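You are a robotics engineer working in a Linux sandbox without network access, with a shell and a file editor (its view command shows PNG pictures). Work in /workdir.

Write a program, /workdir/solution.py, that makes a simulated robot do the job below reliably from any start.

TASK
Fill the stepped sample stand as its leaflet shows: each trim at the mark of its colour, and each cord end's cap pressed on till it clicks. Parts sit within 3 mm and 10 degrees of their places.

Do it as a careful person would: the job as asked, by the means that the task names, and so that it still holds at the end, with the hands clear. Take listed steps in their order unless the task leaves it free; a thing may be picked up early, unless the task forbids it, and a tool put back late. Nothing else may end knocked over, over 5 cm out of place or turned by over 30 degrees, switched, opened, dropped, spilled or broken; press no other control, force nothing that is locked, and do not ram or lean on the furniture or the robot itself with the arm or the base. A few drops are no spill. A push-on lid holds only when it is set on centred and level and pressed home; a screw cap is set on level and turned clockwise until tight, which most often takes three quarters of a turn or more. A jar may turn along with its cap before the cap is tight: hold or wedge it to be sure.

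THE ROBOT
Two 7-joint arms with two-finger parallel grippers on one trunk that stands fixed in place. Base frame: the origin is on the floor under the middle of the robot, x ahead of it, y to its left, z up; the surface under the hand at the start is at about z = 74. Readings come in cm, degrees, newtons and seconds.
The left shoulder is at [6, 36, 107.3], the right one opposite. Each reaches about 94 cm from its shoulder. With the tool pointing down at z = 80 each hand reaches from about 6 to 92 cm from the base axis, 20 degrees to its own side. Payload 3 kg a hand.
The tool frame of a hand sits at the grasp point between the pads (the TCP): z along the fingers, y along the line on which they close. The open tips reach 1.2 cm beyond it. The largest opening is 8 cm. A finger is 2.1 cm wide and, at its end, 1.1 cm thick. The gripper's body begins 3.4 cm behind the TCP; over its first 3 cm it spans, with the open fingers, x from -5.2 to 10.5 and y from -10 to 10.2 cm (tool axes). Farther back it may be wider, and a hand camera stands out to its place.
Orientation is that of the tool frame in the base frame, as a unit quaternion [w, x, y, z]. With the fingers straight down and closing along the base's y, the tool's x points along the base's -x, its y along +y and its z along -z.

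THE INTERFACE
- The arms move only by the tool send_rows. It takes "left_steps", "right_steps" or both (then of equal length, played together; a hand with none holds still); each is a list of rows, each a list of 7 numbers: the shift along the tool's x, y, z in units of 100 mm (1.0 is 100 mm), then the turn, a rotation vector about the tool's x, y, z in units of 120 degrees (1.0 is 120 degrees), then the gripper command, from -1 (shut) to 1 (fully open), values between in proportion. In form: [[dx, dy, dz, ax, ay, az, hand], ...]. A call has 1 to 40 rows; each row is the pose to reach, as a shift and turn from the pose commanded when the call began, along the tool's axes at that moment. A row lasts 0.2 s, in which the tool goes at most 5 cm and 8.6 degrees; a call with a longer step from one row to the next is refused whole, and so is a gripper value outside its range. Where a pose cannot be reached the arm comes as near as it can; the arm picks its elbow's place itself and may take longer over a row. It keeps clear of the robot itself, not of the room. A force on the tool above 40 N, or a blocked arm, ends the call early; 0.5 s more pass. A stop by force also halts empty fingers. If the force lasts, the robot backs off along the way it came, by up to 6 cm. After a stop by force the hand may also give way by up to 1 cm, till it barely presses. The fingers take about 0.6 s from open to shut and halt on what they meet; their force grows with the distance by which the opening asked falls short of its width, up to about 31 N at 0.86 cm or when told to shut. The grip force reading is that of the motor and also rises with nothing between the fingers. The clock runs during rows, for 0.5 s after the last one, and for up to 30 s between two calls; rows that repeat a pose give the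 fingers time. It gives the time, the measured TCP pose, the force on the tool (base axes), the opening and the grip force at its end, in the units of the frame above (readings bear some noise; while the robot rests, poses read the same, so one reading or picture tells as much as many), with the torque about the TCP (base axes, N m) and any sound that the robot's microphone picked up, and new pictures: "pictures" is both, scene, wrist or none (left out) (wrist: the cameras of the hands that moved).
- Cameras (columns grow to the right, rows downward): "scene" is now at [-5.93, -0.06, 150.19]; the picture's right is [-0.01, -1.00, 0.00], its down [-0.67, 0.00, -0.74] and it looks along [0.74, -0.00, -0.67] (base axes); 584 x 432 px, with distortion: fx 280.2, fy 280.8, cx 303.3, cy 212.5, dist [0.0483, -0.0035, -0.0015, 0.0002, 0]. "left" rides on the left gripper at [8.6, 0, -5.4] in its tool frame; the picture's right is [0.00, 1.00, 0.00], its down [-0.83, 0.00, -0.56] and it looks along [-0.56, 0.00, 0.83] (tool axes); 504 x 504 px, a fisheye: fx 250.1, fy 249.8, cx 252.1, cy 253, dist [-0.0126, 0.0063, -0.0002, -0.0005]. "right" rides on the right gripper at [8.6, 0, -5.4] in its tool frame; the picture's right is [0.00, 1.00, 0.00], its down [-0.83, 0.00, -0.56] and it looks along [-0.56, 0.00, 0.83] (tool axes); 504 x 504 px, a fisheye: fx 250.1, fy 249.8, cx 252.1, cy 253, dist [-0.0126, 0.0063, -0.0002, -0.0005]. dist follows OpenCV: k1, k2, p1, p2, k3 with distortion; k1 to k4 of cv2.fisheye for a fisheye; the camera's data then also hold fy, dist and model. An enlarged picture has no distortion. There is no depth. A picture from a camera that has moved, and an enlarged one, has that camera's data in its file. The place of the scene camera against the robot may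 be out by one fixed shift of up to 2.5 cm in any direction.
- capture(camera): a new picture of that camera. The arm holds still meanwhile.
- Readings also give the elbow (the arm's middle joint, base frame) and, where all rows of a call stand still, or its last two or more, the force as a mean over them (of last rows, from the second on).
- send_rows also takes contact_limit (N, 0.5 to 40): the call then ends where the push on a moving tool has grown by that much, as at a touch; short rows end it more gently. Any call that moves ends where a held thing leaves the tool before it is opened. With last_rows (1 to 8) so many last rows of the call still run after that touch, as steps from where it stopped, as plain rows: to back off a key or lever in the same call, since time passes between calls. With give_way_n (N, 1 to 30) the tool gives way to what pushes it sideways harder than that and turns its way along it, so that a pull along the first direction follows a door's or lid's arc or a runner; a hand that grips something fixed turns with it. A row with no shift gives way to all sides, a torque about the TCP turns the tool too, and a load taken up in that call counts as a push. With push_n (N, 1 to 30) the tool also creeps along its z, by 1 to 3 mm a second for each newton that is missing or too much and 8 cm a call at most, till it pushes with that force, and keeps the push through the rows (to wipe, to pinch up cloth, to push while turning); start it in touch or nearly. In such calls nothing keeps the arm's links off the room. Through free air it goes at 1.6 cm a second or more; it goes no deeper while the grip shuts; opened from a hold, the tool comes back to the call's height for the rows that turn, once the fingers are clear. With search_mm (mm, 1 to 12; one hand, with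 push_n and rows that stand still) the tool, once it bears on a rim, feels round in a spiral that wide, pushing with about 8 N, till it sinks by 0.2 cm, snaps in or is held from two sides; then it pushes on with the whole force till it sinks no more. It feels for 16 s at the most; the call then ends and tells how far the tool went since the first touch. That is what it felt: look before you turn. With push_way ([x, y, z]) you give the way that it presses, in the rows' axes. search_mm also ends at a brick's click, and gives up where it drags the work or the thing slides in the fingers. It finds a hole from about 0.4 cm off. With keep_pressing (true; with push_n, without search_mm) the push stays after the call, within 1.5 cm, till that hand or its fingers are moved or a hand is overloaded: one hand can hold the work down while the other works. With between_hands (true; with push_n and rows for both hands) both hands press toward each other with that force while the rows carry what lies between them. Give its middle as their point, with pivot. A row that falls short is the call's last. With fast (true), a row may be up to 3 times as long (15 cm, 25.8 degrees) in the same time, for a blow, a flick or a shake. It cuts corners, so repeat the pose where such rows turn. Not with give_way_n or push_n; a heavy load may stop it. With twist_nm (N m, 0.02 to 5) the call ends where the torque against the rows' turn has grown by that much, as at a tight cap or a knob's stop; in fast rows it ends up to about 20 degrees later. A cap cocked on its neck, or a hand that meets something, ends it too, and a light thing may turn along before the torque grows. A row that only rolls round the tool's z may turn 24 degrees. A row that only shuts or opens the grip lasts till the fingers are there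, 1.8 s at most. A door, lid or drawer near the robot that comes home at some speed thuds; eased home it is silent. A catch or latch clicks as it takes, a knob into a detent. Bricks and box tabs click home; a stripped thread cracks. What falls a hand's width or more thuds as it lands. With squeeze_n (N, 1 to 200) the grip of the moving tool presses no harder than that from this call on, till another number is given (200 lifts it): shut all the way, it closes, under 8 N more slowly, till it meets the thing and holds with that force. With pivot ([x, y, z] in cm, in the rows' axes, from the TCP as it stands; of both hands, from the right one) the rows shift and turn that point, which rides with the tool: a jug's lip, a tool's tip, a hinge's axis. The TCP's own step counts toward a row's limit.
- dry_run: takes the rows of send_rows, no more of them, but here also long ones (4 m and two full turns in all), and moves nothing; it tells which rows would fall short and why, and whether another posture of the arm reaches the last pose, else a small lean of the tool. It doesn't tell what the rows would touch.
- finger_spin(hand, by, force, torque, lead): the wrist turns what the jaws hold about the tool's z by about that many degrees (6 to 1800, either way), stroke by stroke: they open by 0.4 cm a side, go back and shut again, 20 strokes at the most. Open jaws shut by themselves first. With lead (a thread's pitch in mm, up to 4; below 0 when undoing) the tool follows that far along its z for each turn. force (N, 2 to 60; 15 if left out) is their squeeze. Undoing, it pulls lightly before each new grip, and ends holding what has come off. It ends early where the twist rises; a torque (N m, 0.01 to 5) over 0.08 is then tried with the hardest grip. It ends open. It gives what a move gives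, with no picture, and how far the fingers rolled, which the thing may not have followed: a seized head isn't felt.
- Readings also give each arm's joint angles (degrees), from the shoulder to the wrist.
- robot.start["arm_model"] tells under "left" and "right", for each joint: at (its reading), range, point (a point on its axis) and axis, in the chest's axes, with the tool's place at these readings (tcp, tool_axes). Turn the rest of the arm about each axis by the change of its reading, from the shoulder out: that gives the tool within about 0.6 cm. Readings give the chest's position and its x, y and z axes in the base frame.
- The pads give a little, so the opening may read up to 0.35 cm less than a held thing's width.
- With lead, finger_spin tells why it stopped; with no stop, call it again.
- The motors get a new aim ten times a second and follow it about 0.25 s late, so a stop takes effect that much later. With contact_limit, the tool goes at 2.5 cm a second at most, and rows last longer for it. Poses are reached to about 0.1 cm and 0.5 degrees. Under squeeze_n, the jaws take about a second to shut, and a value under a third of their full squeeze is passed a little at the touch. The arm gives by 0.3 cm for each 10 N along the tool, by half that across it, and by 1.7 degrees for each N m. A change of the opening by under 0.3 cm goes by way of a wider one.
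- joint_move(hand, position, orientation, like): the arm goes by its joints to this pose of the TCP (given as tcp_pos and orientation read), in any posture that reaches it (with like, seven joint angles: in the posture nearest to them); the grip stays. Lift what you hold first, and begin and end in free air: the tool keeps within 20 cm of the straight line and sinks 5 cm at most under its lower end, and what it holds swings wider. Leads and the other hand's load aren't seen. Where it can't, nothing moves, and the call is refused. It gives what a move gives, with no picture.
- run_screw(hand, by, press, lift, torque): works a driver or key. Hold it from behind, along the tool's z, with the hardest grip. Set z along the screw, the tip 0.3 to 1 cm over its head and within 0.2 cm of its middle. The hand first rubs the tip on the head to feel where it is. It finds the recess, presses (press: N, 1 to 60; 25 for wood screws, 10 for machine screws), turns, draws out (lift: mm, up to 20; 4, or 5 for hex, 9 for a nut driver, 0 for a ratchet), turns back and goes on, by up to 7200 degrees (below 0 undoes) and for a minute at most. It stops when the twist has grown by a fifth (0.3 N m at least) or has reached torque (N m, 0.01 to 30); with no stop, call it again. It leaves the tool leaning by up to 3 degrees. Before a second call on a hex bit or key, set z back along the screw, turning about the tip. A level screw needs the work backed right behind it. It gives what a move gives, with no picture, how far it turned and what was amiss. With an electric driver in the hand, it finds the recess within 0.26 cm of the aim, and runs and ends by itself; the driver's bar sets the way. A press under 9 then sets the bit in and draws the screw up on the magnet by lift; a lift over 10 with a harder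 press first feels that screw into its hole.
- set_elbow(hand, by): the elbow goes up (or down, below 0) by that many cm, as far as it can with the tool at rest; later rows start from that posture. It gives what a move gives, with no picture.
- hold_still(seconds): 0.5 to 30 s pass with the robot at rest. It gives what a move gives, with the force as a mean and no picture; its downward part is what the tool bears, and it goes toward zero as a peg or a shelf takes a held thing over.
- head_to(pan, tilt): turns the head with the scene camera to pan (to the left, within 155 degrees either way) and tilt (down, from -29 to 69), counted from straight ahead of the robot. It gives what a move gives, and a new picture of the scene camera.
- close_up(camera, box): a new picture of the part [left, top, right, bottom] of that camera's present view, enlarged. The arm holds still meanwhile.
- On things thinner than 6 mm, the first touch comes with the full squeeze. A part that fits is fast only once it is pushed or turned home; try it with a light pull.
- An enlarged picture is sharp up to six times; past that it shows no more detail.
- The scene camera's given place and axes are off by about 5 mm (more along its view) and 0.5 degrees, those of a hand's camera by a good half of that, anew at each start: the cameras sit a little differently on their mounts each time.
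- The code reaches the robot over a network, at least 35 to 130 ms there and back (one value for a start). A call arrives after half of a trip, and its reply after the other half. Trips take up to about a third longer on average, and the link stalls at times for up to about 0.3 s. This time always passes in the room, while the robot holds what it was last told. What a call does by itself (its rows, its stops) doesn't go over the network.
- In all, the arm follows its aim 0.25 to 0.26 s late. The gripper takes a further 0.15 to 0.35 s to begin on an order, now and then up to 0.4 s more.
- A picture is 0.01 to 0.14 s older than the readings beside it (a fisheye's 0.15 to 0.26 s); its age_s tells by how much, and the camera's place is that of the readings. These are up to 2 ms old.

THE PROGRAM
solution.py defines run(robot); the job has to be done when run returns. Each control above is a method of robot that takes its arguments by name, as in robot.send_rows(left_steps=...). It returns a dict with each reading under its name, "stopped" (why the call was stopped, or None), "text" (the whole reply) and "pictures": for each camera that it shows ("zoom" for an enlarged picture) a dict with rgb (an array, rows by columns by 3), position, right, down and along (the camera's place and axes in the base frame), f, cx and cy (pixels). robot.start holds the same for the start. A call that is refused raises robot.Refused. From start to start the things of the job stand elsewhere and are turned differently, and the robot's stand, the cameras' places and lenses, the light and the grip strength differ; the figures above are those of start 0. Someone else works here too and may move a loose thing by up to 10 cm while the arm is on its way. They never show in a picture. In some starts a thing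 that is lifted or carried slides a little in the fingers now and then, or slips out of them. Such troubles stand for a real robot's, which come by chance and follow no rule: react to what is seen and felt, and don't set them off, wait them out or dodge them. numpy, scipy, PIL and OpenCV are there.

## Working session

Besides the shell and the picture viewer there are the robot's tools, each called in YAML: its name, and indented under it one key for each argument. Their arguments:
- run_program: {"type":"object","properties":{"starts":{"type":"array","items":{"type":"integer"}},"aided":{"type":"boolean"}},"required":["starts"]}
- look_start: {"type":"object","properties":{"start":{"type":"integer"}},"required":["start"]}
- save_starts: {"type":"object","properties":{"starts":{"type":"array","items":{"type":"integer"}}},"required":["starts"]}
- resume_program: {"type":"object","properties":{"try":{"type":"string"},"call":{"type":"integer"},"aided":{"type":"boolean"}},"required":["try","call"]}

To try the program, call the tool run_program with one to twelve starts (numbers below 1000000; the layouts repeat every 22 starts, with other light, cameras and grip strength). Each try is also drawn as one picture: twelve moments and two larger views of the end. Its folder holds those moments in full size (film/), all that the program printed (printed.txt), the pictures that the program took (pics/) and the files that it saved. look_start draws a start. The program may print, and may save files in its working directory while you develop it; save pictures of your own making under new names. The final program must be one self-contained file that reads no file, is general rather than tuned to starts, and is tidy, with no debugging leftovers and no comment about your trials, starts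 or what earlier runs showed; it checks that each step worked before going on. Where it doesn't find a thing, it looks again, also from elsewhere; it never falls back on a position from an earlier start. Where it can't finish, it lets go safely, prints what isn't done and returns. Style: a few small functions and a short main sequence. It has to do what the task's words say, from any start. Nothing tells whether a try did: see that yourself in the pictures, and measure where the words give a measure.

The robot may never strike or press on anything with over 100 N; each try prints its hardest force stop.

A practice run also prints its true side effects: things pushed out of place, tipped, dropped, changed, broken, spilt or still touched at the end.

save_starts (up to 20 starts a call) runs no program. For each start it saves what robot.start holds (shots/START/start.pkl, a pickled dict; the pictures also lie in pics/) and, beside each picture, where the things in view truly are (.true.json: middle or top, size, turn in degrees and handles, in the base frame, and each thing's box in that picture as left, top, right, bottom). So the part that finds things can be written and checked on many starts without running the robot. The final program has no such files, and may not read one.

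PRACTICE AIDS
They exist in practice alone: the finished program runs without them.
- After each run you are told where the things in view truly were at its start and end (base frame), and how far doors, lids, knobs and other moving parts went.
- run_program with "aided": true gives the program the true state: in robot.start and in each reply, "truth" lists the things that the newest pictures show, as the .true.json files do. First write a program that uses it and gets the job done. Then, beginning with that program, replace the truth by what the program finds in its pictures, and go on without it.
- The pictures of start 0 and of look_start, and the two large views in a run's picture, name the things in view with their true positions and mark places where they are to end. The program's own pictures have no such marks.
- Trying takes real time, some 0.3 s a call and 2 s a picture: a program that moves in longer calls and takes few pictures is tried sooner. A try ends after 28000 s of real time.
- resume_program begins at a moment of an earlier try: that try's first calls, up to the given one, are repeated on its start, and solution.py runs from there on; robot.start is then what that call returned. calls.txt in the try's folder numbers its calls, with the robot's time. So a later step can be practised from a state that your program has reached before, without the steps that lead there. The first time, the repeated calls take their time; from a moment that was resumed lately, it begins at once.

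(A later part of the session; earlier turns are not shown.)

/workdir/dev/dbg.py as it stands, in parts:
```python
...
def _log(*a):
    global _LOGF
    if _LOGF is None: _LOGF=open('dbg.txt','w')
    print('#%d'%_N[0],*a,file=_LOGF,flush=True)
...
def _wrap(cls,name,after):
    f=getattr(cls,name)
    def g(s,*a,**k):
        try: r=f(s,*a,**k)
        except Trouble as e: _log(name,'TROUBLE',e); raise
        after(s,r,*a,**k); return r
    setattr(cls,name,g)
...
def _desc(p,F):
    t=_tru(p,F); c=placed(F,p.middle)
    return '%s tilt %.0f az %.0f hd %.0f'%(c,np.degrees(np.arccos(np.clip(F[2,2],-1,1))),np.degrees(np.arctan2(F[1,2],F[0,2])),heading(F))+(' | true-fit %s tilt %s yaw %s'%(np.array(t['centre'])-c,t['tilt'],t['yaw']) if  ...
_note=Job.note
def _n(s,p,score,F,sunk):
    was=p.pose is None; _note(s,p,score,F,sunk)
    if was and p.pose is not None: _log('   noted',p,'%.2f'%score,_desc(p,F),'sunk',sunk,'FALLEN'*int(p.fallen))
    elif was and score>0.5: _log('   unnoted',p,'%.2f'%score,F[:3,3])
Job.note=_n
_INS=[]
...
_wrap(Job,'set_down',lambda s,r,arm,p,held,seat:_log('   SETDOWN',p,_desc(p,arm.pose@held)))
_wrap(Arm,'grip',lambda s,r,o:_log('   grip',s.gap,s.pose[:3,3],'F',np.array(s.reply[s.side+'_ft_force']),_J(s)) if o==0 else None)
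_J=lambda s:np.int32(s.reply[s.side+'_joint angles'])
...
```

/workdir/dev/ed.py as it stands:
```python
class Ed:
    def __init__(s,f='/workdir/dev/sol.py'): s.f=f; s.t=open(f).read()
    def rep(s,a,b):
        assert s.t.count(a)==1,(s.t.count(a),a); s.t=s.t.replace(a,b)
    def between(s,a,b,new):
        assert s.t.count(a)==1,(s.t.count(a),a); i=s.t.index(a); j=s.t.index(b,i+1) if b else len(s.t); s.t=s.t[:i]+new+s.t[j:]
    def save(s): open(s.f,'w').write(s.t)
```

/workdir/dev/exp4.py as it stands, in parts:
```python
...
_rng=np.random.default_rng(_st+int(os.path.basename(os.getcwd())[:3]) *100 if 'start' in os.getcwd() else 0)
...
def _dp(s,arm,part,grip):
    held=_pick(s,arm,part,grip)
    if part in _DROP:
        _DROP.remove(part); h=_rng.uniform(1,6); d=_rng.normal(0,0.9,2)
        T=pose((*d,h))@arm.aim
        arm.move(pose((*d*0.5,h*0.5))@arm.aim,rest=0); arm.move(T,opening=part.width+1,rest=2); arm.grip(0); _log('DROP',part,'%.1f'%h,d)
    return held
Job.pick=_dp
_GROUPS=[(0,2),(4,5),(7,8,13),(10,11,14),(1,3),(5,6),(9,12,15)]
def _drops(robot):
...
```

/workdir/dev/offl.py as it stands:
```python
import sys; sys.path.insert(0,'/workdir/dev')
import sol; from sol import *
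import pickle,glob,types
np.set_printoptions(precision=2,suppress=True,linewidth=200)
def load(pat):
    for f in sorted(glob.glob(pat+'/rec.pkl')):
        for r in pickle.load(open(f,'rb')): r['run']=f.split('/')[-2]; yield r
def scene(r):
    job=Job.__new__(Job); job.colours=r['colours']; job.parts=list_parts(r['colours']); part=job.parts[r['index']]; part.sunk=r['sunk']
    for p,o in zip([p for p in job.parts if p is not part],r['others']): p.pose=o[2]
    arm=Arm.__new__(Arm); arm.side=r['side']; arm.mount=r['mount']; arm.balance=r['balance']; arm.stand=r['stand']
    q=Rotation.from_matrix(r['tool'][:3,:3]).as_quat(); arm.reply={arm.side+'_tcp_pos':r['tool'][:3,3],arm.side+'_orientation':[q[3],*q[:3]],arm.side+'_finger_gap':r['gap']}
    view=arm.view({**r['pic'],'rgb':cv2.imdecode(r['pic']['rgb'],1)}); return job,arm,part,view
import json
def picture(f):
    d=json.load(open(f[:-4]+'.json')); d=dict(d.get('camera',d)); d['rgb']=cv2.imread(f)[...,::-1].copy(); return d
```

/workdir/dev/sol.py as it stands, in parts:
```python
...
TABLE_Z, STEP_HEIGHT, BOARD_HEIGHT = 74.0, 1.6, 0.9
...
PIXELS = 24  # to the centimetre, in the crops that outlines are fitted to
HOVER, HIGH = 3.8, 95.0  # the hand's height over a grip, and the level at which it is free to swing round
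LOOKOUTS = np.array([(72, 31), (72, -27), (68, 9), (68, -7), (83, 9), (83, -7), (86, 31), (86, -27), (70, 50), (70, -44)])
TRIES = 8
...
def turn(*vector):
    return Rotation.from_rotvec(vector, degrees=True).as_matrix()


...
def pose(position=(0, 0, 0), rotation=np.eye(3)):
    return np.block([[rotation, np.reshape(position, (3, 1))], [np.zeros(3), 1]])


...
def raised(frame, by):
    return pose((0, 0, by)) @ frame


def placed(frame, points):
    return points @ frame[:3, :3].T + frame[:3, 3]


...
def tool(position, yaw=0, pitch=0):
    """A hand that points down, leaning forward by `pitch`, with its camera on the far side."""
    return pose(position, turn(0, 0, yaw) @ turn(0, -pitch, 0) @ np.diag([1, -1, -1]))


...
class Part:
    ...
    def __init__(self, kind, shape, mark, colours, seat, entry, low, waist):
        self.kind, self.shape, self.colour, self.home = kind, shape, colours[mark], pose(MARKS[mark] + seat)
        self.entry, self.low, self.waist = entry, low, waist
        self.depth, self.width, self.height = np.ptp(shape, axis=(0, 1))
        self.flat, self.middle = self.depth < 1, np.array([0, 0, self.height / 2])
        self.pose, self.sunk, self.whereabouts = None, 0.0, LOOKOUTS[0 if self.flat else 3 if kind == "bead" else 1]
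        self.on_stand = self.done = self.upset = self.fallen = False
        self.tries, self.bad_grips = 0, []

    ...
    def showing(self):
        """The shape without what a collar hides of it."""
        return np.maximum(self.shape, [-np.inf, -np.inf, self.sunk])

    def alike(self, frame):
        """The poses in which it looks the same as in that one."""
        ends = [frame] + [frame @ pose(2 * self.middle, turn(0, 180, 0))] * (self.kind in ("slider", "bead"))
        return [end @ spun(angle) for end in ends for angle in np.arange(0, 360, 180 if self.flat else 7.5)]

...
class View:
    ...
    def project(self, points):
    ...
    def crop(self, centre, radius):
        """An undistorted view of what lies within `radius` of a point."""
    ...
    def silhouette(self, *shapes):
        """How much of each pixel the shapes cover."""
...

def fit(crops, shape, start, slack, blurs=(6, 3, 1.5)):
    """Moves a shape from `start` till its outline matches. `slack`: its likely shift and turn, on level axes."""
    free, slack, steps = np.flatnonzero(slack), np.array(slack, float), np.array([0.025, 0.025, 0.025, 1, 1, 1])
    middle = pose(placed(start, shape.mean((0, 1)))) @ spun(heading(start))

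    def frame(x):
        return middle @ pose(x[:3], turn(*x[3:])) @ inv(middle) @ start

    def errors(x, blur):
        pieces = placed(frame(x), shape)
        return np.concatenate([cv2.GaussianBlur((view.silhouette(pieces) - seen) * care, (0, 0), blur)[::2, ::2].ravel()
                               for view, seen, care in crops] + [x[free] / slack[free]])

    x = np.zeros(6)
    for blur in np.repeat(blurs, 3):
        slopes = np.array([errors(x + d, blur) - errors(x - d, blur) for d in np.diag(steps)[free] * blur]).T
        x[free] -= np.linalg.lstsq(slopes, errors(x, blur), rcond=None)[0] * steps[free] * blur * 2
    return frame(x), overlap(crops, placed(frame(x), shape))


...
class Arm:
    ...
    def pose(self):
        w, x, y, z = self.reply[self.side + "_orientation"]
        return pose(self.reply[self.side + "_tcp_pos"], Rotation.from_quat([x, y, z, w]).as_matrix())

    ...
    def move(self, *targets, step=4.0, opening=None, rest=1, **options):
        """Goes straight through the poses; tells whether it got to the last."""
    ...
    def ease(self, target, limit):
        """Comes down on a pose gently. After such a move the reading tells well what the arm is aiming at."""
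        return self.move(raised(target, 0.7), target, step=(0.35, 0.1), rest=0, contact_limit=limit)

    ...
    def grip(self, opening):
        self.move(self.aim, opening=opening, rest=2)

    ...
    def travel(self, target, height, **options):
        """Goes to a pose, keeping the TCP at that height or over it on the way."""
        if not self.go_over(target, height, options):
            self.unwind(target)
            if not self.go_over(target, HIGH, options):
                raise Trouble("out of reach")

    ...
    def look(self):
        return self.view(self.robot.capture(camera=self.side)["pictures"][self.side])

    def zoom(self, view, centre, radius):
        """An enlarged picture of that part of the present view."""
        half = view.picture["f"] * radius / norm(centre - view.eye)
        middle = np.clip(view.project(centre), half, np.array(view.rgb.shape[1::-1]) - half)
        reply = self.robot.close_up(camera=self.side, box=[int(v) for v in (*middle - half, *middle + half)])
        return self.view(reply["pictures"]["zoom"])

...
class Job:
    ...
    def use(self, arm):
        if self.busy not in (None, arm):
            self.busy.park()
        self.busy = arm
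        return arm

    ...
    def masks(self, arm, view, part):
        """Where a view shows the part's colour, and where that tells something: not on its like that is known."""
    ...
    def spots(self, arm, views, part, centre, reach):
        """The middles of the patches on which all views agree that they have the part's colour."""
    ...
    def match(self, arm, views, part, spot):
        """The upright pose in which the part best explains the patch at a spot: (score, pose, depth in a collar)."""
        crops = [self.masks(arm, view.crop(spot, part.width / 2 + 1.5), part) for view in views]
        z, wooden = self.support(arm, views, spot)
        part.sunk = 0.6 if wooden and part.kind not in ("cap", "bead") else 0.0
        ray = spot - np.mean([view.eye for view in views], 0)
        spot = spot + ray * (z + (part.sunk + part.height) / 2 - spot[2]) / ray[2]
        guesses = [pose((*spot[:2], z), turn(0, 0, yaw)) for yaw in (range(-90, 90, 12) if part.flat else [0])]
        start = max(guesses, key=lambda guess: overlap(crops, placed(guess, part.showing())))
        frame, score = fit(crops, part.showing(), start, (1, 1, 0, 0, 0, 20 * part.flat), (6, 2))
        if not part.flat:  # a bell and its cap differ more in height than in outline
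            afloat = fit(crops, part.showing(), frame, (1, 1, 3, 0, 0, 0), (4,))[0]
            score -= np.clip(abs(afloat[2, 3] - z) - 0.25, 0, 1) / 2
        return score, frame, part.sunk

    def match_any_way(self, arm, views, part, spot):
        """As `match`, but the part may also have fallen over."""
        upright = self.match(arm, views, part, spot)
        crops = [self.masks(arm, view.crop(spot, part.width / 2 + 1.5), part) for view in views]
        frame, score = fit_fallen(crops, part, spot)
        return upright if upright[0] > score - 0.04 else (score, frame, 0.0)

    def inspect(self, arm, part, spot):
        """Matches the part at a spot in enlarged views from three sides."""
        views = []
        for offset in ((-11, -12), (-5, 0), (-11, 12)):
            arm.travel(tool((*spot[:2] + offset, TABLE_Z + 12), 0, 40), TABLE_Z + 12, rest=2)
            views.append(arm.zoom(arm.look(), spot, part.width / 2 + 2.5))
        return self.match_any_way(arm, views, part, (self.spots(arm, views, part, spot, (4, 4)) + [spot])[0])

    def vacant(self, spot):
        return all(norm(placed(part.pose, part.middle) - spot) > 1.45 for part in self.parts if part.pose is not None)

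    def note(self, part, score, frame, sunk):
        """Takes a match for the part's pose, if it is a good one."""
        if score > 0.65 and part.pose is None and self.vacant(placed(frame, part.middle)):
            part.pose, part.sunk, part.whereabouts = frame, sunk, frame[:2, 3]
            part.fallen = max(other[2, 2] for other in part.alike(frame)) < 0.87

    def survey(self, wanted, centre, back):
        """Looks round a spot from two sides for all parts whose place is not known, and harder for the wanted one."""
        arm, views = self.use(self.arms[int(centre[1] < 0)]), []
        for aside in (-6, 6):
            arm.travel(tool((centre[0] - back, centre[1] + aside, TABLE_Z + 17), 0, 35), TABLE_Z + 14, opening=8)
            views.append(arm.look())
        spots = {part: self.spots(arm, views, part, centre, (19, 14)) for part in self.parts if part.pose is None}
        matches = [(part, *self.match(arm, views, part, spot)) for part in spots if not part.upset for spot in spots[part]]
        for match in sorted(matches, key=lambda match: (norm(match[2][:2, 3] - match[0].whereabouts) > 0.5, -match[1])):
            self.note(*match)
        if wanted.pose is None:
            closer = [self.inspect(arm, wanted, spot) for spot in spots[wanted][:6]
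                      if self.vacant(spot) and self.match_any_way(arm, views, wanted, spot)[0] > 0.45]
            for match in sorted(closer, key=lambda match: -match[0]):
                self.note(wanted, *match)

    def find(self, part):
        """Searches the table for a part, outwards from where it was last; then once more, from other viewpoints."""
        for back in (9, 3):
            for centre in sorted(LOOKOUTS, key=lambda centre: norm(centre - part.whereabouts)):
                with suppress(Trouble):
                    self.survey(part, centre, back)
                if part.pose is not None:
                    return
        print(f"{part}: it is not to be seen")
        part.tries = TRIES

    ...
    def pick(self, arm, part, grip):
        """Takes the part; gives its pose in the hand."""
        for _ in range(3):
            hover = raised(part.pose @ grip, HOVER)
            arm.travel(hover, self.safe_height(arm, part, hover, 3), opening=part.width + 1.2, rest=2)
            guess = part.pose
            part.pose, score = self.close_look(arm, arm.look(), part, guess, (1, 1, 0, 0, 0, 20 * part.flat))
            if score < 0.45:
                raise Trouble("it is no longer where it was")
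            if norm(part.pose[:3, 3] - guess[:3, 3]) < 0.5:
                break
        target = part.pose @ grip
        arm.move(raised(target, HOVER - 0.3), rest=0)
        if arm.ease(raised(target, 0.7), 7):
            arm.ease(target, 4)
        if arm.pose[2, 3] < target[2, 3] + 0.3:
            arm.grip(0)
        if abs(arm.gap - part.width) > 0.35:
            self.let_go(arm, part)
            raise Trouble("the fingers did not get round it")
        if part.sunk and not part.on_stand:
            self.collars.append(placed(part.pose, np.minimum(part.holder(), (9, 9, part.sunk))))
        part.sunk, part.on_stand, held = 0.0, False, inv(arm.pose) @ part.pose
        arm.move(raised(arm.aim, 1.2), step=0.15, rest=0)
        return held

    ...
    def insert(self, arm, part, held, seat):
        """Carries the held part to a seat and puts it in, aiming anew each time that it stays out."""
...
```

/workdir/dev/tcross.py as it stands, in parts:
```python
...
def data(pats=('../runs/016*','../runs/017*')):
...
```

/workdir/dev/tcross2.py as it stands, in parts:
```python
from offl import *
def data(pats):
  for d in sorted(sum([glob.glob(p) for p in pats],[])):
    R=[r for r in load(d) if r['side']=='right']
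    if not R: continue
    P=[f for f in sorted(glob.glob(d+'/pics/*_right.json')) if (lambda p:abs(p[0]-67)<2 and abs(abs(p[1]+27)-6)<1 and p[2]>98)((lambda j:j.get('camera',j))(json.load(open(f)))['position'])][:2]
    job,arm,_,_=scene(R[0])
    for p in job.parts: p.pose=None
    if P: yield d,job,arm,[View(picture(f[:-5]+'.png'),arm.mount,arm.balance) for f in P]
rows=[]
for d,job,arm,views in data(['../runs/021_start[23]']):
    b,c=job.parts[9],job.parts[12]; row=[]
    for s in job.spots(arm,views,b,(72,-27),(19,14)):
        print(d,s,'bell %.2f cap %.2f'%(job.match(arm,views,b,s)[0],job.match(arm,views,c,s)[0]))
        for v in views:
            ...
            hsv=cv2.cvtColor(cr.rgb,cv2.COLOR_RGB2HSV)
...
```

```bash
cd /workdir && python3 - <<'EOF'
import sys; sys.path.insert(0,'/workdir/dev')
from ed import Ed
e=Ed()
e.rep('''            afloat = fit(crops, part.showing(), frame, (1, 1, 3, 0, 0, 0), (4,))[0]
            score -= np.clip(abs(afloat[2, 3] - z) - 0.25, 0, 1) / 2
''','''            score -= np.clip(abs(meeting_point(crops, placed(frame, part.shape))[2] - spot[2]) - 0.3, 0, 1) / 2
''')
e.rep('''def fit(crops, shape, start''','''def meeting_point(crops, pieces):
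    """Where the lines of sight meet that go through the middle of the coloured patch about a shape."""
    normals, eyes = [], []
    for view, seen, care in crops:
        near = cv2.dilate(view.silhouette(pieces), np.ones((PIXELS, PIXELS)))
        middle = np.array(ndimage.center_of_mass(seen * care * near + 1e-9))[::-1] + 0.5
        normals += list(view.axes[:2] - np.outer(middle - view.picture["cx"], view.axes[2]) / view.picture["f"])
        eyes += [view.eye] * 2
    return np.linalg.lstsq(normals, np.multiply(normals, eyes).sum(1), rcond=None)[0]


def fit(crops, shape, start''')
e.save()
EOF
cd dev; python3 tcross2.py | grep bell; python3 tcross.py | sed 's/ z [0-9. ]*/ /g' | head -12
```

```text
../runs/021_start2 [ 72.84 -25.58  77.04] bell 0.55 cap 0.12
../runs/021_start2 [ 68.31 -18.78  76.31] bell 0.78 cap 0.79
../runs/021_start3 [ 84.31 -31.39  76.81] bell 0.66 cap 0.13
../runs/021_start3 [ 80.29 -24.11  76.23] bell 0.77 cap 0.71
_start3 r bb 0.79 cb 0.24 | cc 0.87 bc 0.55 b bb 0.76 cb 0.17 | cc 0.90 bc 0.57 y bb 0.72 cb 0.20 | cc 0.79 bc 0.59 
_start4 r bb 0.58 cb 0.11 | cc 0.82 bc 0.65 b bb 0.59 cb 0.15 | cc 0.85 bc 0.64 y bb 0.65 cb 0.13 | cc 0.83 bc 0.65 
_start7 r bb 0.63 cb 0.17 | cc 0.87 bc 0.56 b bb 0.61 cb 0.18 | cc 0.87 bc 0.55 y bb 0.77 cb 0.17 | cc 0.85 bc 0.61 
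_start8 r bb 0.59 cb 0.13 | cc 0.90 bc 0.65 b bb 0.68 cb 0.18 | cc 0.89 bc 0.65 y bb 0.69 cb 0.12 | cc 0.84 bc 0.69 
start10 r bb 0.75 cb 0.17 | cc 0.87 bc 0.56 b bb 0.58 cb 0.10 | cc 0.91 bc 0.55 y bb 0.66 cb 0.14 | cc 0.81 bc 0.54 
start11 r bb 0.77 cb 0.21 | cc 0.88 bc 0.54 b bb 0.65 cb 0.17 | cc 0.91 bc 0.49 y bb 0.78 cb 0.24 | cc 0.82 bc 0.55 
start12 r bb 0.71 cb 0.19 | cc 0.87 bc 0.56 b bb 0.68 cb 0.18 | cc 0.89 bc 0.51 y bb 0.77 cb 0.21 | cc 0.83 bc 0.60 
start13 r bb 0.63 cb 0.12 | cc 0.89 bc 0.55 b bb 0.62 cb 0.15 | cc 0.88 bc 0.55 y bb 0.75 cb 0.18 | cc 0.85 bc 0.56 
start15 r bb 0.74 cb 0.15 | cc 0.88 bc 0.59 b bb 0.66 cb 0.16 | cc 0.92 bc 0.58 y bb 0.73 cb 0.15 | cc 0.83 bc 0.59 
start16 r bb 0.58 cb 0.10 | cc 0.83 bc 0.58 b bb 0.57 cb 0.09 | cc 0.85 bc 0.57 y bb 0.57 cb 0.09 | cc 0.83 bc 0.71 
start18 r bb 0.73 cb 0.19 | cc 0.89 bc 0.54 b bb 0.65 cb 0.16 | cc 0.90 bc 0.48 y bb 0.80 cb 0.23 | cc 0.85 bc 0.56 
start19 r bb 0.66 cb 0.16 | cc 0.88 bc 0.56 b bb 0.67 cb 0.17 | cc 0.90 bc 0.52 y bb 0.79 cb 0.22 | cc 0.85 bc 0.53 
```

```bash
cd /workdir/dev && cat > tcross3.py <<'EOF'
from offl import *
import tcross,io,contextlib
with contextlib.redirect_stdout(io.StringIO()): import tcross2
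def go(d,job,arm,views):
    out=[]
    for k in (7,9):
      b,c=job.parts[k],job.parts[k+3]
      for s in sorted(job.spots(arm,views,b,(72,-27),(19,14)),key=lambda s:-s[2])[:2]:
        t=[]
        for p in (b,c):
            _,F,_=job.match(arm,views,p,s); crops=[job.masks(arm,v.crop(s,2.6),p) for v in views]; P=placed(F,p.showing())
            zs=meeting_point(crops,P)[2]; zm=meeting_point([(v,v.silhouette(P),c_) for v,_,c_ in crops],P)[2]; t.append(zs-zm)
        out.append('%s z %.2f d %.2f %.2f'%(b.colour[0],zs-F[2,3],*t))
    print(d[-7:],' | '.join(out))
for x in tcross2.data(['../runs/021_start[23]']): go(*x)
for x in list(tcross.data())[::2]: go(*x[:4])
EOF
python3 tcross3.py
```

```text
_start2 r z 2.51 d 0.36 1.54 | r z 1.41 d -0.80 0.42 | y z 2.46 d 0.34 1.50 | y z 1.27 d -0.70 0.36
_start3 r z 2.35 d 0.48 1.45 | r z 1.25 d -0.81 0.30 | y z 2.08 d 0.25 1.16 | y z 1.28 d -0.74 0.33
_start3 r z 2.12 d 0.21 1.20 | r z 1.09 d -1.08 0.12 | y z 1.99 d 0.06 1.06 | y z 1.06 d -1.07 0.10
_start7 r z 2.26 d 0.24 1.32 | r z 1.10 d -1.04 0.14 | y z 2.09 d 0.10 1.15 | y z 1.02 d -0.96 0.09
start10 r z 4.13 d 3.38 3.26 | r z 2.26 d 0.12 1.30 | y z 2.29 d 0.10 1.30 | y z 0.99 d -1.16 0.02
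start12 r z 2.19 d 0.18 1.25 | r z 1.10 d -1.09 0.13 | y z 2.01 d -0.05 1.06 | y z 1.07 d -1.06 0.11
start15 r z 1.40 d 0.28 0.52 | r z 1.30 d 0.13 0.41 | y z 2.17 d 0.04 1.21 | y z 1.05 d -1.07 0.09
start18 r z 2.19 d 0.15 1.25 | r z 1.05 d -1.16 0.06 | y z 2.05 d -0.08 1.09 | y z 1.04 d -1.18 0.04
```

```bash
cd /workdir && python3 - <<'EOF'
import sys; sys.path.insert(0,'/workdir/dev')
from ed import Ed
e=Ed()
e.rep('''            score -= np.clip(abs(meeting_point(crops, placed(frame, part.shape))[2] - spot[2]) - 0.3, 0, 1) / 2
''','''            score -= np.clip(abs(height_error(crops, placed(frame, part.showing())) - 0.2) - 0.35, 0, 1) / 2
''')
e.between('def meeting_point(','def fit(crops, shape, start','''def height_error(crops, pieces):
    """By how much the coloured patch lies higher than a shape, going by the parallax of their middles."""
    slopes, offsets = [], []
    for view, seen, care in crops:
        mask, middle = view.silhouette(pieces), pieces.mean((0, 1))
        patch = seen * cv2.dilate(mask, np.ones((PIXELS, PIXELS)))
        offsets += list(np.subtract(*(ndimage.center_of_mass(m * care + 1e-9)[::-1] for m in (patch, mask))))
        slopes += list((view.project(middle + np.eye(3)) - view.project(middle)).T)
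    return np.linalg.lstsq(slopes, offsets, rcond=None)[0][2]


''')
e.save()
EOF
cd dev; python3 tcross2.py | grep bell; python3 tcross.py | sed 's/ z [0-9. ]*/ /g' | head -12
```

```text
../runs/021_start2 [ 72.84 -25.58  77.04] bell 0.83 cap 0.14
../runs/021_start2 [ 68.31 -18.78  76.31] bell 0.56 cap 0.82
../runs/021_start3 [ 84.31 -31.39  76.81] bell 0.78 cap 0.25
../runs/021_start3 [ 80.29 -24.11  76.23] bell 0.52 cap 0.75
_start3 r bb 0.88 cb 0.36 | cc 0.87 bc 0.22 b bb 0.87 cb 0.30 | cc 0.90 bc 0.31 y bb 0.78 cb 0.34 | cc 0.79 bc 0.29 
_start4 r bb 0.87 cb 0.11 | cc 0.85 bc 0.33 b bb 0.82 cb 0.17 | cc 0.87 bc 0.30 y bb 0.82 cb 0.27 | cc 0.83 bc 0.45 
_start7 r bb 0.79 cb 0.28 | cc 0.87 bc 0.25 b bb 0.78 cb 0.26 | cc 0.87 bc 0.22 y bb 0.85 cb 0.31 | cc 0.85 bc 0.38 
_start8 r bb 0.82 cb 0.15 | cc 0.90 bc 0.32 b bb 0.84 cb 0.29 | cc 0.89 bc 0.39 y bb 0.83 cb 0.26 | cc 0.85 bc 0.34 
start10 r bb 0.90 cb 0.28 | cc 0.87 bc 0.22 b bb 0.78 cb 0.16 | cc 0.91 bc 0.28 y bb 0.84 cb 0.26 | cc 0.81 bc 0.23 
start11 r bb 0.88 cb 0.35 | cc 0.88 bc 0.19 b bb 0.83 cb 0.25 | cc 0.91 bc 0.18 y bb 0.83 cb 0.39 | cc 0.82 bc 0.26 
start12 r bb 0.83 cb 0.32 | cc 0.87 bc 0.22 b bb 0.83 cb 0.30 | cc 0.89 bc 0.23 y bb 0.81 cb 0.36 | cc 0.83 bc 0.30 
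start13 r bb 0.82 cb 0.18 | cc 0.89 bc 0.21 b bb 0.81 cb 0.22 | cc 0.88 bc 0.24 y bb 0.86 cb 0.33 | cc 0.85 bc 0.25 
start15 r bb 0.86 cb 0.28 | cc 0.88 bc 0.24 b bb 0.85 cb 0.24 | cc 0.92 bc 0.26 y bb 0.85 cb 0.30 | cc 0.83 bc 0.29 
start16 r bb 0.85 cb 0.11 | cc 0.83 bc 0.28 b bb 0.78 cb 0.12 | cc 0.85 bc 0.27 y bb 0.81 cb 0.15 | cc 0.83 bc 0.48 
start18 r bb 0.85 cb 0.32 | cc 0.89 bc 0.19 b bb 0.81 cb 0.26 | cc 0.90 bc 0.24 y bb 0.85 cb 0.38 | cc 0.85 bc 0.21 
start19 r bb 0.83 cb 0.24 | cc 0.88 bc 0.21 b bb 0.83 cb 0.28 | cc 0.90 bc 0.24 y bb 0.86 cb 0.36 | cc 0.85 bc 0.22 
```

```bash
cd /workdir && python3 - <<'EOF'
import sys; sys.path.insert(0,'/workdir/dev')
from ed import Ed
e=Ed()
e.rep('''LOOKOUTS = np.array([(72, 31), (72, -27), (68, 9), (68, -7), (83, 9), (83, -7), (86, 31), (86, -27), (70, 50), (70, -44)])''',
'''LOOKOUTS = np.array([(72, 31), (72, -27), (68, 2), (68, 16), (68, -12), (83, 9), (83, -7), (86, 31), (86, -27),
                     (70, 50), (70, -44)])''')
e.rep('LOOKOUTS[0 if self.flat else 3 if kind == "bead" else 1]','LOOKOUTS[0 if self.flat else 2 if kind == "bead" else 1]')
e.between('    def inspect(self','    def find(self','''    def vacant(self, spot):
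        return all(norm(placed(part.pose, part.middle) - spot) > 1.45 for part in self.parts if part.pose is not None)

    def note(self, matches):
        """Takes the good matches for the parts' poses: first those that bear out a former place, then the best."""
        for part, score, frame, sunk in sorted(matches, key=lambda m: (norm(m[2][:2, 3] - m[0].whereabouts) > 0.5, -m[1])):
            if score > 0.65 and part.pose is None and self.vacant(placed(frame, part.middle)):
                part.pose, part.sunk, part.whereabouts = frame, sunk, frame[:2, 3]
                part.fallen = max(other[2, 2] for other in part.alike(frame)) < 0.87

    def inspect(self, arm, wanted, spot):
        """Looks closely at a spot from three sides, for the wanted part or a missing one of its colour."""
        views = []
        for offset in ((-11, -12), (-5, 0), (-11, 12)):
            arm.travel(tool((*spot[:2] + offset, TABLE_Z + 12), 0, 40), TABLE_Z + 12, rest=2)
            views.append(arm.zoom(arm.look(), spot, wanted.width / 2 + 2.5))
        for spot in self.spots(arm, views, wanted, spot, (4, 4))[:1]:
            self.note([(part, *self.match_any_way(arm, views, part, spot)) for part in self.parts
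                       if part.pose is None and part.colour == wanted.colour])

    def survey(self, wanted, centre, back):
        """Looks round a spot from two sides for all parts whose place is not known, and harder for the wanted one."""
        arm, views = self.use(self.arms[int(centre[1] < 0)]), []
        for aside in (-6, 6):
            arm.travel(tool((centre[0] - back, centre[1] + aside, TABLE_Z + 17), 0, 35), TABLE_Z + 14, opening=8, rest=2)
            views.append(arm.look())
        spots = {part: self.spots(arm, views, part, centre, (19, 14)) for part in self.parts if part.pose is None}
        self.note([(part, *self.match(arm, views, part, spot)) for part in spots if not part.upset for spot in spots[part]])
        hunches = [(self.match_any_way(arm, views, wanted, spot)[0], spot) for spot in spots[wanted][:6]
                   if wanted.pose is None and self.vacant(spot)]
        for score, spot in sorted(hunches, key=lambda hunch: -hunch[0]):
            if score > 0.45 and wanted.pose is None:
                self.inspect(arm, wanted, spot)

''')
e.rep('''        if arm.ease(raised(target, 0.7), 7):
            arm.ease(target, 4)
        if arm.pose[2, 3] < target[2, 3] + 0.3:
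            arm.grip(0)
''','''        reached = arm.ease(raised(target, 0.7), 7) and arm.ease(target, 4)
        if arm.pose[2, 3] < target[2, 3] + (0.6 if part.fallen and not part.flat else 0.3):
            arm.move(raised(arm.aim, 0 if reached else 0.06), opening=0, rest=2)
''')
e.save()
e=Ed('/workdir/dev/dbg.py')
e.between('def _n(s,p,score,F,sunk):','Job.note=_n','''def _n(s,M):
    was={m[0] for m in M if m[0].pose is None}; _note(s,M)
    for p,score,F,sunk in M:
        if p in was and p.pose is F: _log('   noted',p,'%.2f'%score,_desc(p,F),'sunk',sunk,'FALLEN'*int(p.fallen))
        elif score>0.55: _log('   unnoted',p,'%.2f'%score,F[:3,3])
''')
e.rep("_wrap(Arm,'grip',lambda s,r,o:_log('   grip',s.gap,s.pose[:3,3],'F',np.array(s.reply[s.side+'_ft_force']),_J(s)) if o==0 else None)",
"_wrap(Arm,'move',lambda s,r,*a,**k:_log('   grip',s.gap,s.pose[:3,3],'F',np.array(s.reply[s.side+'_ft_force']),_J(s)) if k.get('opening')==0 else None)")
e.save()
e=Ed('/workdir/dev/exp4.py')
e.rep("T=pose((*d,h))@arm.aim","T=pose((*d,h))@arm.aim; L=arm.aim@held; T=T@held@pose(rotation=turn(0,_rng.choice([-1,1])*_rng.uniform(14,24),0))@inv(held)")
e.rep("h=_rng.uniform(1,6)","h=_rng.uniform(2,6)")
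e.rep("_GROUPS=[(0,2),(4,5),(7,8,13),(10,11,14),(1,3),(5,6),(9,12,15)]","_GROUPS=[(0,2),(4,5),(7,8,13),(10,11,14),(1,3),(0,6),(9,12,15)]")
e.save()
EOF
cat dev/sol.py dev/dbg.py dev/exp4.py > solution.py && python3 -c "import solution"
```

```text
(no output)
```

run_program:
  starts: [4,5,6,7,8,10]
  aided: true

```text
start 4: the program ran to its end; ended at 398 s after 277 calls; force stops 0; side effects: none; picture: runs/022_start4/film.png
truly, at the start (base frame, cm): d-ring middle [64.7, 32.8, 76.2], turned -120.0 degrees; d-ring middle [77.5, 34.2, 76.3], turned -120.0 degrees; d-ring middle [78.2, 25.0, 76.4], turned -120.0 degrees; d-ring middle [68.5, 39.4, 76.6], turned -120.0 degrees; strap slider middle [73.7, 27.6, 76.3], turned -120.0 degrees; strap slider middle [73.0, 36.8, 76.3], turned -120.0 degrees; strap slider middle [82.0, 31.6, 76.3], turned -120.0 degrees; cord end bell middle [77.0, -27.8, 76.2], turned -89.0 degrees; cord end bell middle [76.8, -17.4, 76.2], turned -89.0 degrees; cord end bell middle [76.9, -22.6, 76.2], turned -89.0 degrees; cord bead middle [70.5, -10.3, 75.1], turned -116.0 degrees; cord bead middle [69.7, 12.5, 75.1], turned -98.0 degrees; cord bead middle [69.2, -4.5, 75.1], turned -65.0 degrees; cord end cap middle [70.5, -22.7, 75.8], turned -89.0 degrees; cord end cap middle [70.6, -27.9, 75.8], turned -89.0 degrees; cord end cap middle [70.4, -17.5, 75.8], turned -89.0 degrees
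truly, at the end (base frame, cm): d-ring middle [64.7, 32.8, 76.2], turned -120.0 degrees; d-ring middle [88.7, 6.3, 80.2], turned -90.0 degrees; d-ring middle [78.2, 25.0, 76.4], turned -120.0 degrees; d-ring middle [88.7, -8.4, 80.5], turned -90.0 degrees; strap slider middle [73.7, 27.6, 76.3], turned -120.0 degrees; strap slider middle [73.0, 36.8, 76.3], turned -120.0 degrees; strap slider middle [82.0, 31.6, 76.3], turned -120.0 degrees; cord end bell middle [77.0, -27.8, 76.2], turned -89.0 degrees; cord end bell middle [76.8, -17.4, 76.2], turned -89.0 degrees; cord end bell middle [76.9, -22.6, 76.2], turned -89.0 degrees; cord bead middle [70.5, -10.3, 75.1], turned -116.0 degrees; cord bead middle [69.7, 12.5, 75.1], turned -98.0 degrees; cord bead middle [69.2, -4.5, 75.1], turned -65.0 degrees; cord end cap middle [70.5, -22.7, 75.8], turned -89.0 degrees; cord end cap middle [70.6, -27.9, 75.8], turned -89.0 degrees; cord end cap middle [70.4, -17.5, 75.8], turned -89.0 degrees
green D-ring: it slipped out
red D-ring: it slipped out
green D-ring: the fingers did not get round it
undone []

start 5: the program ran to its end; ended at 432 s after 343 calls; force stops 0; side effects: none; picture: runs/022_start5/film.png
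truly, at the start (base frame, cm): d-ring middle [69.6, 28.2, 76.2], turned -107.0 degrees; d-ring middle [81.7, 32.5, 76.3], turned -107.0 degrees; d-ring middle [84.5, 23.8, 76.4], turned -107.0 degrees; d-ring middle [71.7, 35.5, 76.6], turned -107.0 degrees; strap slider middle [79.6, 25.3, 76.3], turned -107.0 degrees; strap slider middle [76.7, 34.0, 76.3], turned -107.0 degrees; strap slider middle [86.7, 31.1, 76.3], turned -107.0 degrees; cord end bell middle [71.6, -27.8, 76.2], turned -77.0 degrees; cord end bell middle [69.3, -17.7, 76.2], turned -77.0 degrees; cord end bell middle [70.4, -22.7, 76.2], turned -77.0 degrees; cord bead middle [70.6, -6.4, 75.1], turned -76.0 degrees; cord bead middle [70.3, 15.0, 75.1], turned -64.0 degrees; cord bead middle [69.5, 3.4, 75.1], turned -53.0 degrees; cord end cap middle [64.2, -24.2, 75.8], turned -77.0 degrees; cord end cap middle [65.4, -29.2, 75.8], turned -77.0 degrees; cord end cap middle [63.0, -19.1, 75.8], turned -77.0 degrees
truly, at the end (base frame, cm): d-ring middle [67.0, 28.6, 75.0], turned -107.0 degrees; d-ring middle [81.7, 32.5, 76.3], turned -107.0 degrees; d-ring middle [84.5, 23.8, 76.4], turned -107.0 degrees; d-ring middle [71.7, 35.5, 76.6], turned -107.0 degrees; strap slider middle [79.6, 25.3, 76.3], turned -107.0 degrees; strap slider middle [76.7, 34.0, 76.3], turned -107.0 degrees; strap slider middle [86.7, 31.1, 76.3], turned -107.0 degrees; cord end bell middle [71.6, -27.8, 76.2], turned -77.0 degrees; cord end bell middle [69.3, -17.7, 76.2], turned -77.0 degrees; cord end bell middle [70.4, -22.7, 76.2], turned -77.0 degrees; cord bead middle [70.6, -6.4, 75.1], turned -76.0 degrees; cord bead middle [70.3, 15.0, 75.1], turned -64.0 degrees; cord bead middle [69.5, 3.4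, 75.1], turned -53.0 degrees; cord end cap middle [64.2, -24.2, 75.8], turned -77.0 degrees; cord end cap middle [65.4, -29.2, 75.8], turned -77.0 degrees; cord end cap middle [63.0, -19.1, 75.8], turned -77.0 degrees
black D-ring: it slipped out
abort

start 6: the program ran to its end; ended at 1895 s after 880 calls; force stops 0; side effects: none; picture: runs/022_start6/film.png
truly, at the start (base frame, cm): d-ring middle [68.6, 23.6, 76.2], turned -55.0 degrees; d-ring middle [72.9, 35.8, 76.3], turned -55.0 degrees; d-ring middle [81.5, 32.5, 76.4], turned -55.0 degrees; d-ring middle [64.3, 29.8, 76.6], turned -55.0 degrees; strap slider middle [77.2, 29.5, 76.3], turned -55.0 degrees; strap slider middle [68.6, 32.8, 76.3], turned -55.0 degrees; strap slider middle [77.1, 38.7, 76.3], turned -55.0 degrees; cord end bell middle [82.8, -31.0, 76.2], turned -121.0 degrees; cord end bell middle [88.2, -22.1, 76.2], turned -121.0 degrees; cord end bell middle [85.5, -26.6, 76.2], turned -121.0 degrees; cord bead middle [61.5, 1.4, 75.1], turned -125.0 degrees; cord bead middle [68.1, 15.1, 75.1], turned -61.0 degrees; cord bead middle [69.4, -7.5, 75.1], turned -109.0 degrees; cord end cap middle [80.0, -23.3, 75.8], turned -121.0 degrees; cord end cap middle [77.3, -27.8, 75.8], turned -121.0 degrees; cord end cap middle [82.7, -18.8, 75.8], turned -121.0 degrees
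truly, at the end (base frame, cm): d-ring middle [68.6, 23.6, 76.2], turned -55.0 degrees; d-ring middle [72.9, 35.8, 76.3], turned -55.0 degrees; d-ring middle [81.5, 32.5, 76.4], turned -55.0 degrees; d-ring middle [64.3, 29.8, 76.6], turned -55.0 degrees; strap slider middle [77.2, 29.5, 76.3], turned -55.0 degrees; strap slider middle [68.6, 32.8, 76.3], turned -55.0 degrees; strap slider middle [77.1, 38.7, 76.3], turned -55.0 degrees; cord end bell middle [82.8, -31.0, 76.2], turned -123.0 degrees; cord end bell middle [88.2, -22.1, 76.2], turned -122.0 degrees; cord end bell middle [77.3, 4.4, 76.9], turned 162.0 degrees; cord bead middle [61.5, 1.4, 75.1], turned -125.0 degrees; cord bead middle [68.1, 15.1, 75.1], turned -61.0 degrees; cord bead middle [77.4, -10.4, 76.7], turned -105.0 degrees; cord end cap middle [80.0, -23.3, 75.8], turned -121.0 degrees; cord end cap middle [77.3, -27.8, 75.8], turned -121.0 degrees; cord end cap middle [84.7, -19.5, 75.8], turned -60.0 degrees
yellow bell: it slipped out
yellow bell: the fingers did not get round it
yellow bell: out of reach
yellow cap: it slipped out
yellow cap: the fingers did not get round it
yellow cap: the fingers did not get round it
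yellow cap: it does not go in
yellow cap: it does not go in
yellow cap: it does not go in
yellow cap: it does not go in
yellow cap: it does not go in
purple bead: it slipped out
undone ['yellow cap']

start 7: the program ran to its end; ended at 1416 s after 909 calls; force stops 0; side effects: none; picture: runs/022_start7/film.png
truly, at the start (base frame, cm): d-ring middle [70.0, 23.6, 76.2], turned -73.0 degrees; d-ring middle [77.7, 33.9, 76.3], turned -73.0 degrees; d-ring middle [84.9, 28.1, 76.4], turned -73.0 degrees; d-ring middle [67.8, 30.9, 76.6], turned -73.0 degrees; strap slider middle [79.9, 26.6, 76.3], turned -73.0 degrees; strap slider middle [72.7, 32.4, 76.3], turned -73.0 degrees; strap slider middle [82.7, 35.4, 76.3], turned -73.0 degrees; cord end bell middle [85.0, -30.2, 76.2], turned -96.0 degrees; cord end bell middle [86.1, -19.8, 76.2], turned -96.0 degrees; cord end bell middle [85.5, -25.0, 76.2], turned -96.0 degrees; cord bead middle [67.7, -4.0, 75.1], turned -118.0 degrees; cord bead middle [68.6, 13.1, 75.1], turned -66.0 degrees; cord bead middle [70.5, 1.5, 75.1], turned -114.0 degrees; cord end cap middle [79.2, -24.3, 75.8], turned -96.0 degrees; cord end cap middle [78.6, -29.5, 75.8], turned -96.0 degrees; cord end cap middle [79.7, -19.1, 75.8], turned -96.0 degrees
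truly, at the end (base frame, cm): d-ring middle [72.3, 25.7, 75.1], turned -9.0 degrees; d-ring middle [77.7, 33.9, 76.3], turned -73.0 degrees; d-ring middle [88.7, -0.7, 80.3], turned 90.0 degrees; d-ring middle [67.8, 30.8, 76.6], turned -73.0 degrees; strap slider middle [80.0, 26.6, 76.3], turned -73.0 degrees; strap slider middle [72.8, 32.3, 76.3], turned -73.0 degrees; strap slider middle [82.7, 35.4, 76.3], turned -73.0 degrees; cord end bell middle [85.0, -30.2, 76.2], turned -96.0 degrees; cord end bell middle [86.1, -19.8, 76.2], turned -96.0 degrees; cord end bell middle [85.5, -25.0, 76.2], turned -96.0 degrees; cord bead middle [67.7, -4.0, 75.1], turned -118.0 degrees; cord bead middle [68.6, 13.1, 75.1], turned -66.0 degrees; cord bead middle [70.5, 1.5, 75.1], turned -114.0 degrees; cord end cap middle [79.2, -24.3, 75.8], turned -96.0 degrees; cord end cap middle [78.6, -29.5, 75.8], turned -96.0 degrees; cord end cap middle [79.7, -19.1, 75.8], turned -96.0 degrees
black D-ring: it slipped out
blue D-ring: it slipped out
black D-ring: the fingers did not get round it
blue D-ring: the fingers did not get round it
black D-ring: the fingers did not get round it
blue D-ring: the fingers did not get round it
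black D-ring: the fingers did not get round it
black D-ring: the fingers did not get round it
black D-ring: the fingers did not get round it
black D-ring: the fingers did not get round it
black D-ring: the fingers did not get round it
undone ['black D-ring']

start 8: the program ran to its end; ended at 371 s after 260 calls; force stops 0; side effects: none; picture: runs/022_start8/film.png
truly, at the start (base frame, cm): d-ring middle [69.0, 25.3, 76.2], turned -80.0 degrees; d-ring middle [77.9, 34.6, 76.3], turned -80.0 degrees; d-ring middle [84.4, 28.1, 76.4], turned -80.0 degrees; d-ring middle [67.7, 32.8, 76.6], turned -80.0 degrees; strap slider middle [79.3, 27.2, 76.3], turned -80.0 degrees; strap slider middle [72.8, 33.7, 76.3], turned -80.0 degrees; strap slider middle [83.0, 35.6, 76.3], turned -80.0 degrees; cord end bell middle [85.7, -30.6, 76.2], turned -62.0 degrees; cord end bell middle [80.8, -21.5, 76.2], turned -62.0 degrees; cord end bell middle [83.3, -26.0, 76.2], turned -62.0 degrees; cord bead middle [63.0, -0.6, 75.1], turned -62.0 degrees; cord bead middle [71.3, 17.4, 75.1], turned -96.0 degrees; cord bead middle [69.7, -2.1, 75.1], turned -89.0 degrees; cord end cap middle [77.6, -29.0, 75.8], turned -62.0 degrees; cord end cap middle [80.0, -33.6, 75.8], turned -62.0 degrees; cord end cap middle [75.2, -24.5, 75.8], turned -62.0 degrees
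truly, at the end (base frame, cm): d-ring middle [69.0, 25.3, 76.2], turned -80.0 degrees; d-ring middle [77.9, 34.6, 76.3], turned -80.0 degrees; d-ring middle [84.4, 28.1, 76.4], turned -80.0 degrees; d-ring middle [67.7, 32.8, 76.6], turned -80.0 degrees; strap slider middle [83.2, 10.7, 78.6], turned -90.0 degrees; strap slider middle [83.2, 2.4, 78.6], turned 90.0 degrees; strap slider middle [83.0, 35.6, 76.3], turned -80.0 degrees; cord end bell middle [85.7, -30.6, 76.2], turned -62.0 degrees; cord end bell middle [80.8, -21.5, 76.2], turned -62.0 degrees; cord end bell middle [83.3, -26.0, 76.2], turned -62.0 degrees; cord bead middle [63.0, -0.6, 75.1], turned -62.0 degrees; cord bead middle [71.3, 17.4, 75.1], turned -96.0 degrees; cord bead middle [69.7, -2.1, 75.1], turned -89.0 degrees; cord end cap middle [77.6, -29.0, 75.8], turned -62.0 degrees; cord end cap middle [80.0, -33.6, 75.8], turned -62.0 degrees; cord end cap middle [75.2, -24.5, 75.8], turned -62.0 degrees
purple slider: it slipped out
orange slider: it slipped out
undone []

start 10: the program ran to its end; ended at 2731 s after 1175 calls; force stops 0; side effects: none; picture: runs/022_start10/film.png
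truly, at the start (base frame, cm): d-ring middle [67.5, 25.9, 76.2], turned -86.0 degrees; d-ring middle [77.4, 34.2, 76.3], turned -86.0 degrees; d-ring middle [83.1, 26.9, 76.4], turned -86.0 degrees; d-ring middle [67.0, 33.5, 76.6], turned -86.0 degrees; strap slider middle [77.9, 26.6, 76.3], turned -86.0 degrees; strap slider middle [72.2, 33.8, 76.3], turned -86.0 degrees; strap slider middle [82.5, 34.5, 76.3], turned -86.0 degrees; cord end bell middle [78.3, -30.5, 76.2], turned -60.0 degrees; cord end bell middle [73.1, -21.5, 76.2], turned -60.0 degrees; cord end bell middle [75.7, -26.0, 76.2], turned -60.0 degrees; cord bead middle [69.0, -8.0, 75.1], turned -66.0 degrees; cord bead middle [64.6, 11.5, 75.1], turned -117.0 degrees; cord bead middle [69.8, 10.1, 75.1], turned -64.0 degrees; cord end cap middle [70.2, -29.2, 75.8], turned -60.0 degrees; cord end cap middle [72.8, -33.7, 75.8], turned -60.0 degrees; cord end cap middle [67.6, -24.7, 75.8], turned -60.0 degrees
truly, at the end (base frame, cm): d-ring middle [67.5, 25.9, 76.2], turned -86.0 degrees; d-ring middle [77.4, 34.2, 76.3], turned -86.0 degrees; d-ring middle [83.1, 26.9, 76.4], turned -86.0 degrees; d-ring middle [67.0, 33.5, 76.6], turned -86.0 degrees; strap slider middle [77.9, 26.6, 76.3], turned -86.0 degrees; strap slider middle [72.2, 33.8, 76.3], turned -86.0 degrees; strap slider middle [82.5, 34.5, 76.3], turned -86.0 degrees; cord end bell middle [77.4, 14.0, 76.9], turned -131.0 degrees; cord end bell middle [77.4, 9.2, 76.9], turned -57.0 degrees; cord bead middle [69.0, -8.0, 75.1], turned -66.0 degrees; cord bead middle [72.0, 14.2, 75.1], turned -13.0 degrees; cord bead middle [70.2, 9.8, 75.1], turned -64.0 degrees; cord end cap middle [77.4, 9.2, 78.6], turned 62.0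 degrees; trim board middle [75.0, 30.2, 74.8], turned -86.0 degrees; sample stand middle [82.5, 2.0, 76.7], turned -90.0 degrees; leaflet middle [109.1, 2.4, 87.3], turned -92.0 degrees
red cap: it slipped out
blue cap: it slipped out
red cap: it does not go in
red cap: it does not go in
red cap: it does not go in
red cap: it does not go in
red cap: it does not go in
red cap: it does not go in
red cap: it does not go in
orange bead: it slipped out
orange bead: the fingers did not get round it
orange bead: the fingers did not get round it
orange bead: the fingers did not get round it
orange bead: no hand can get at it
abort
```

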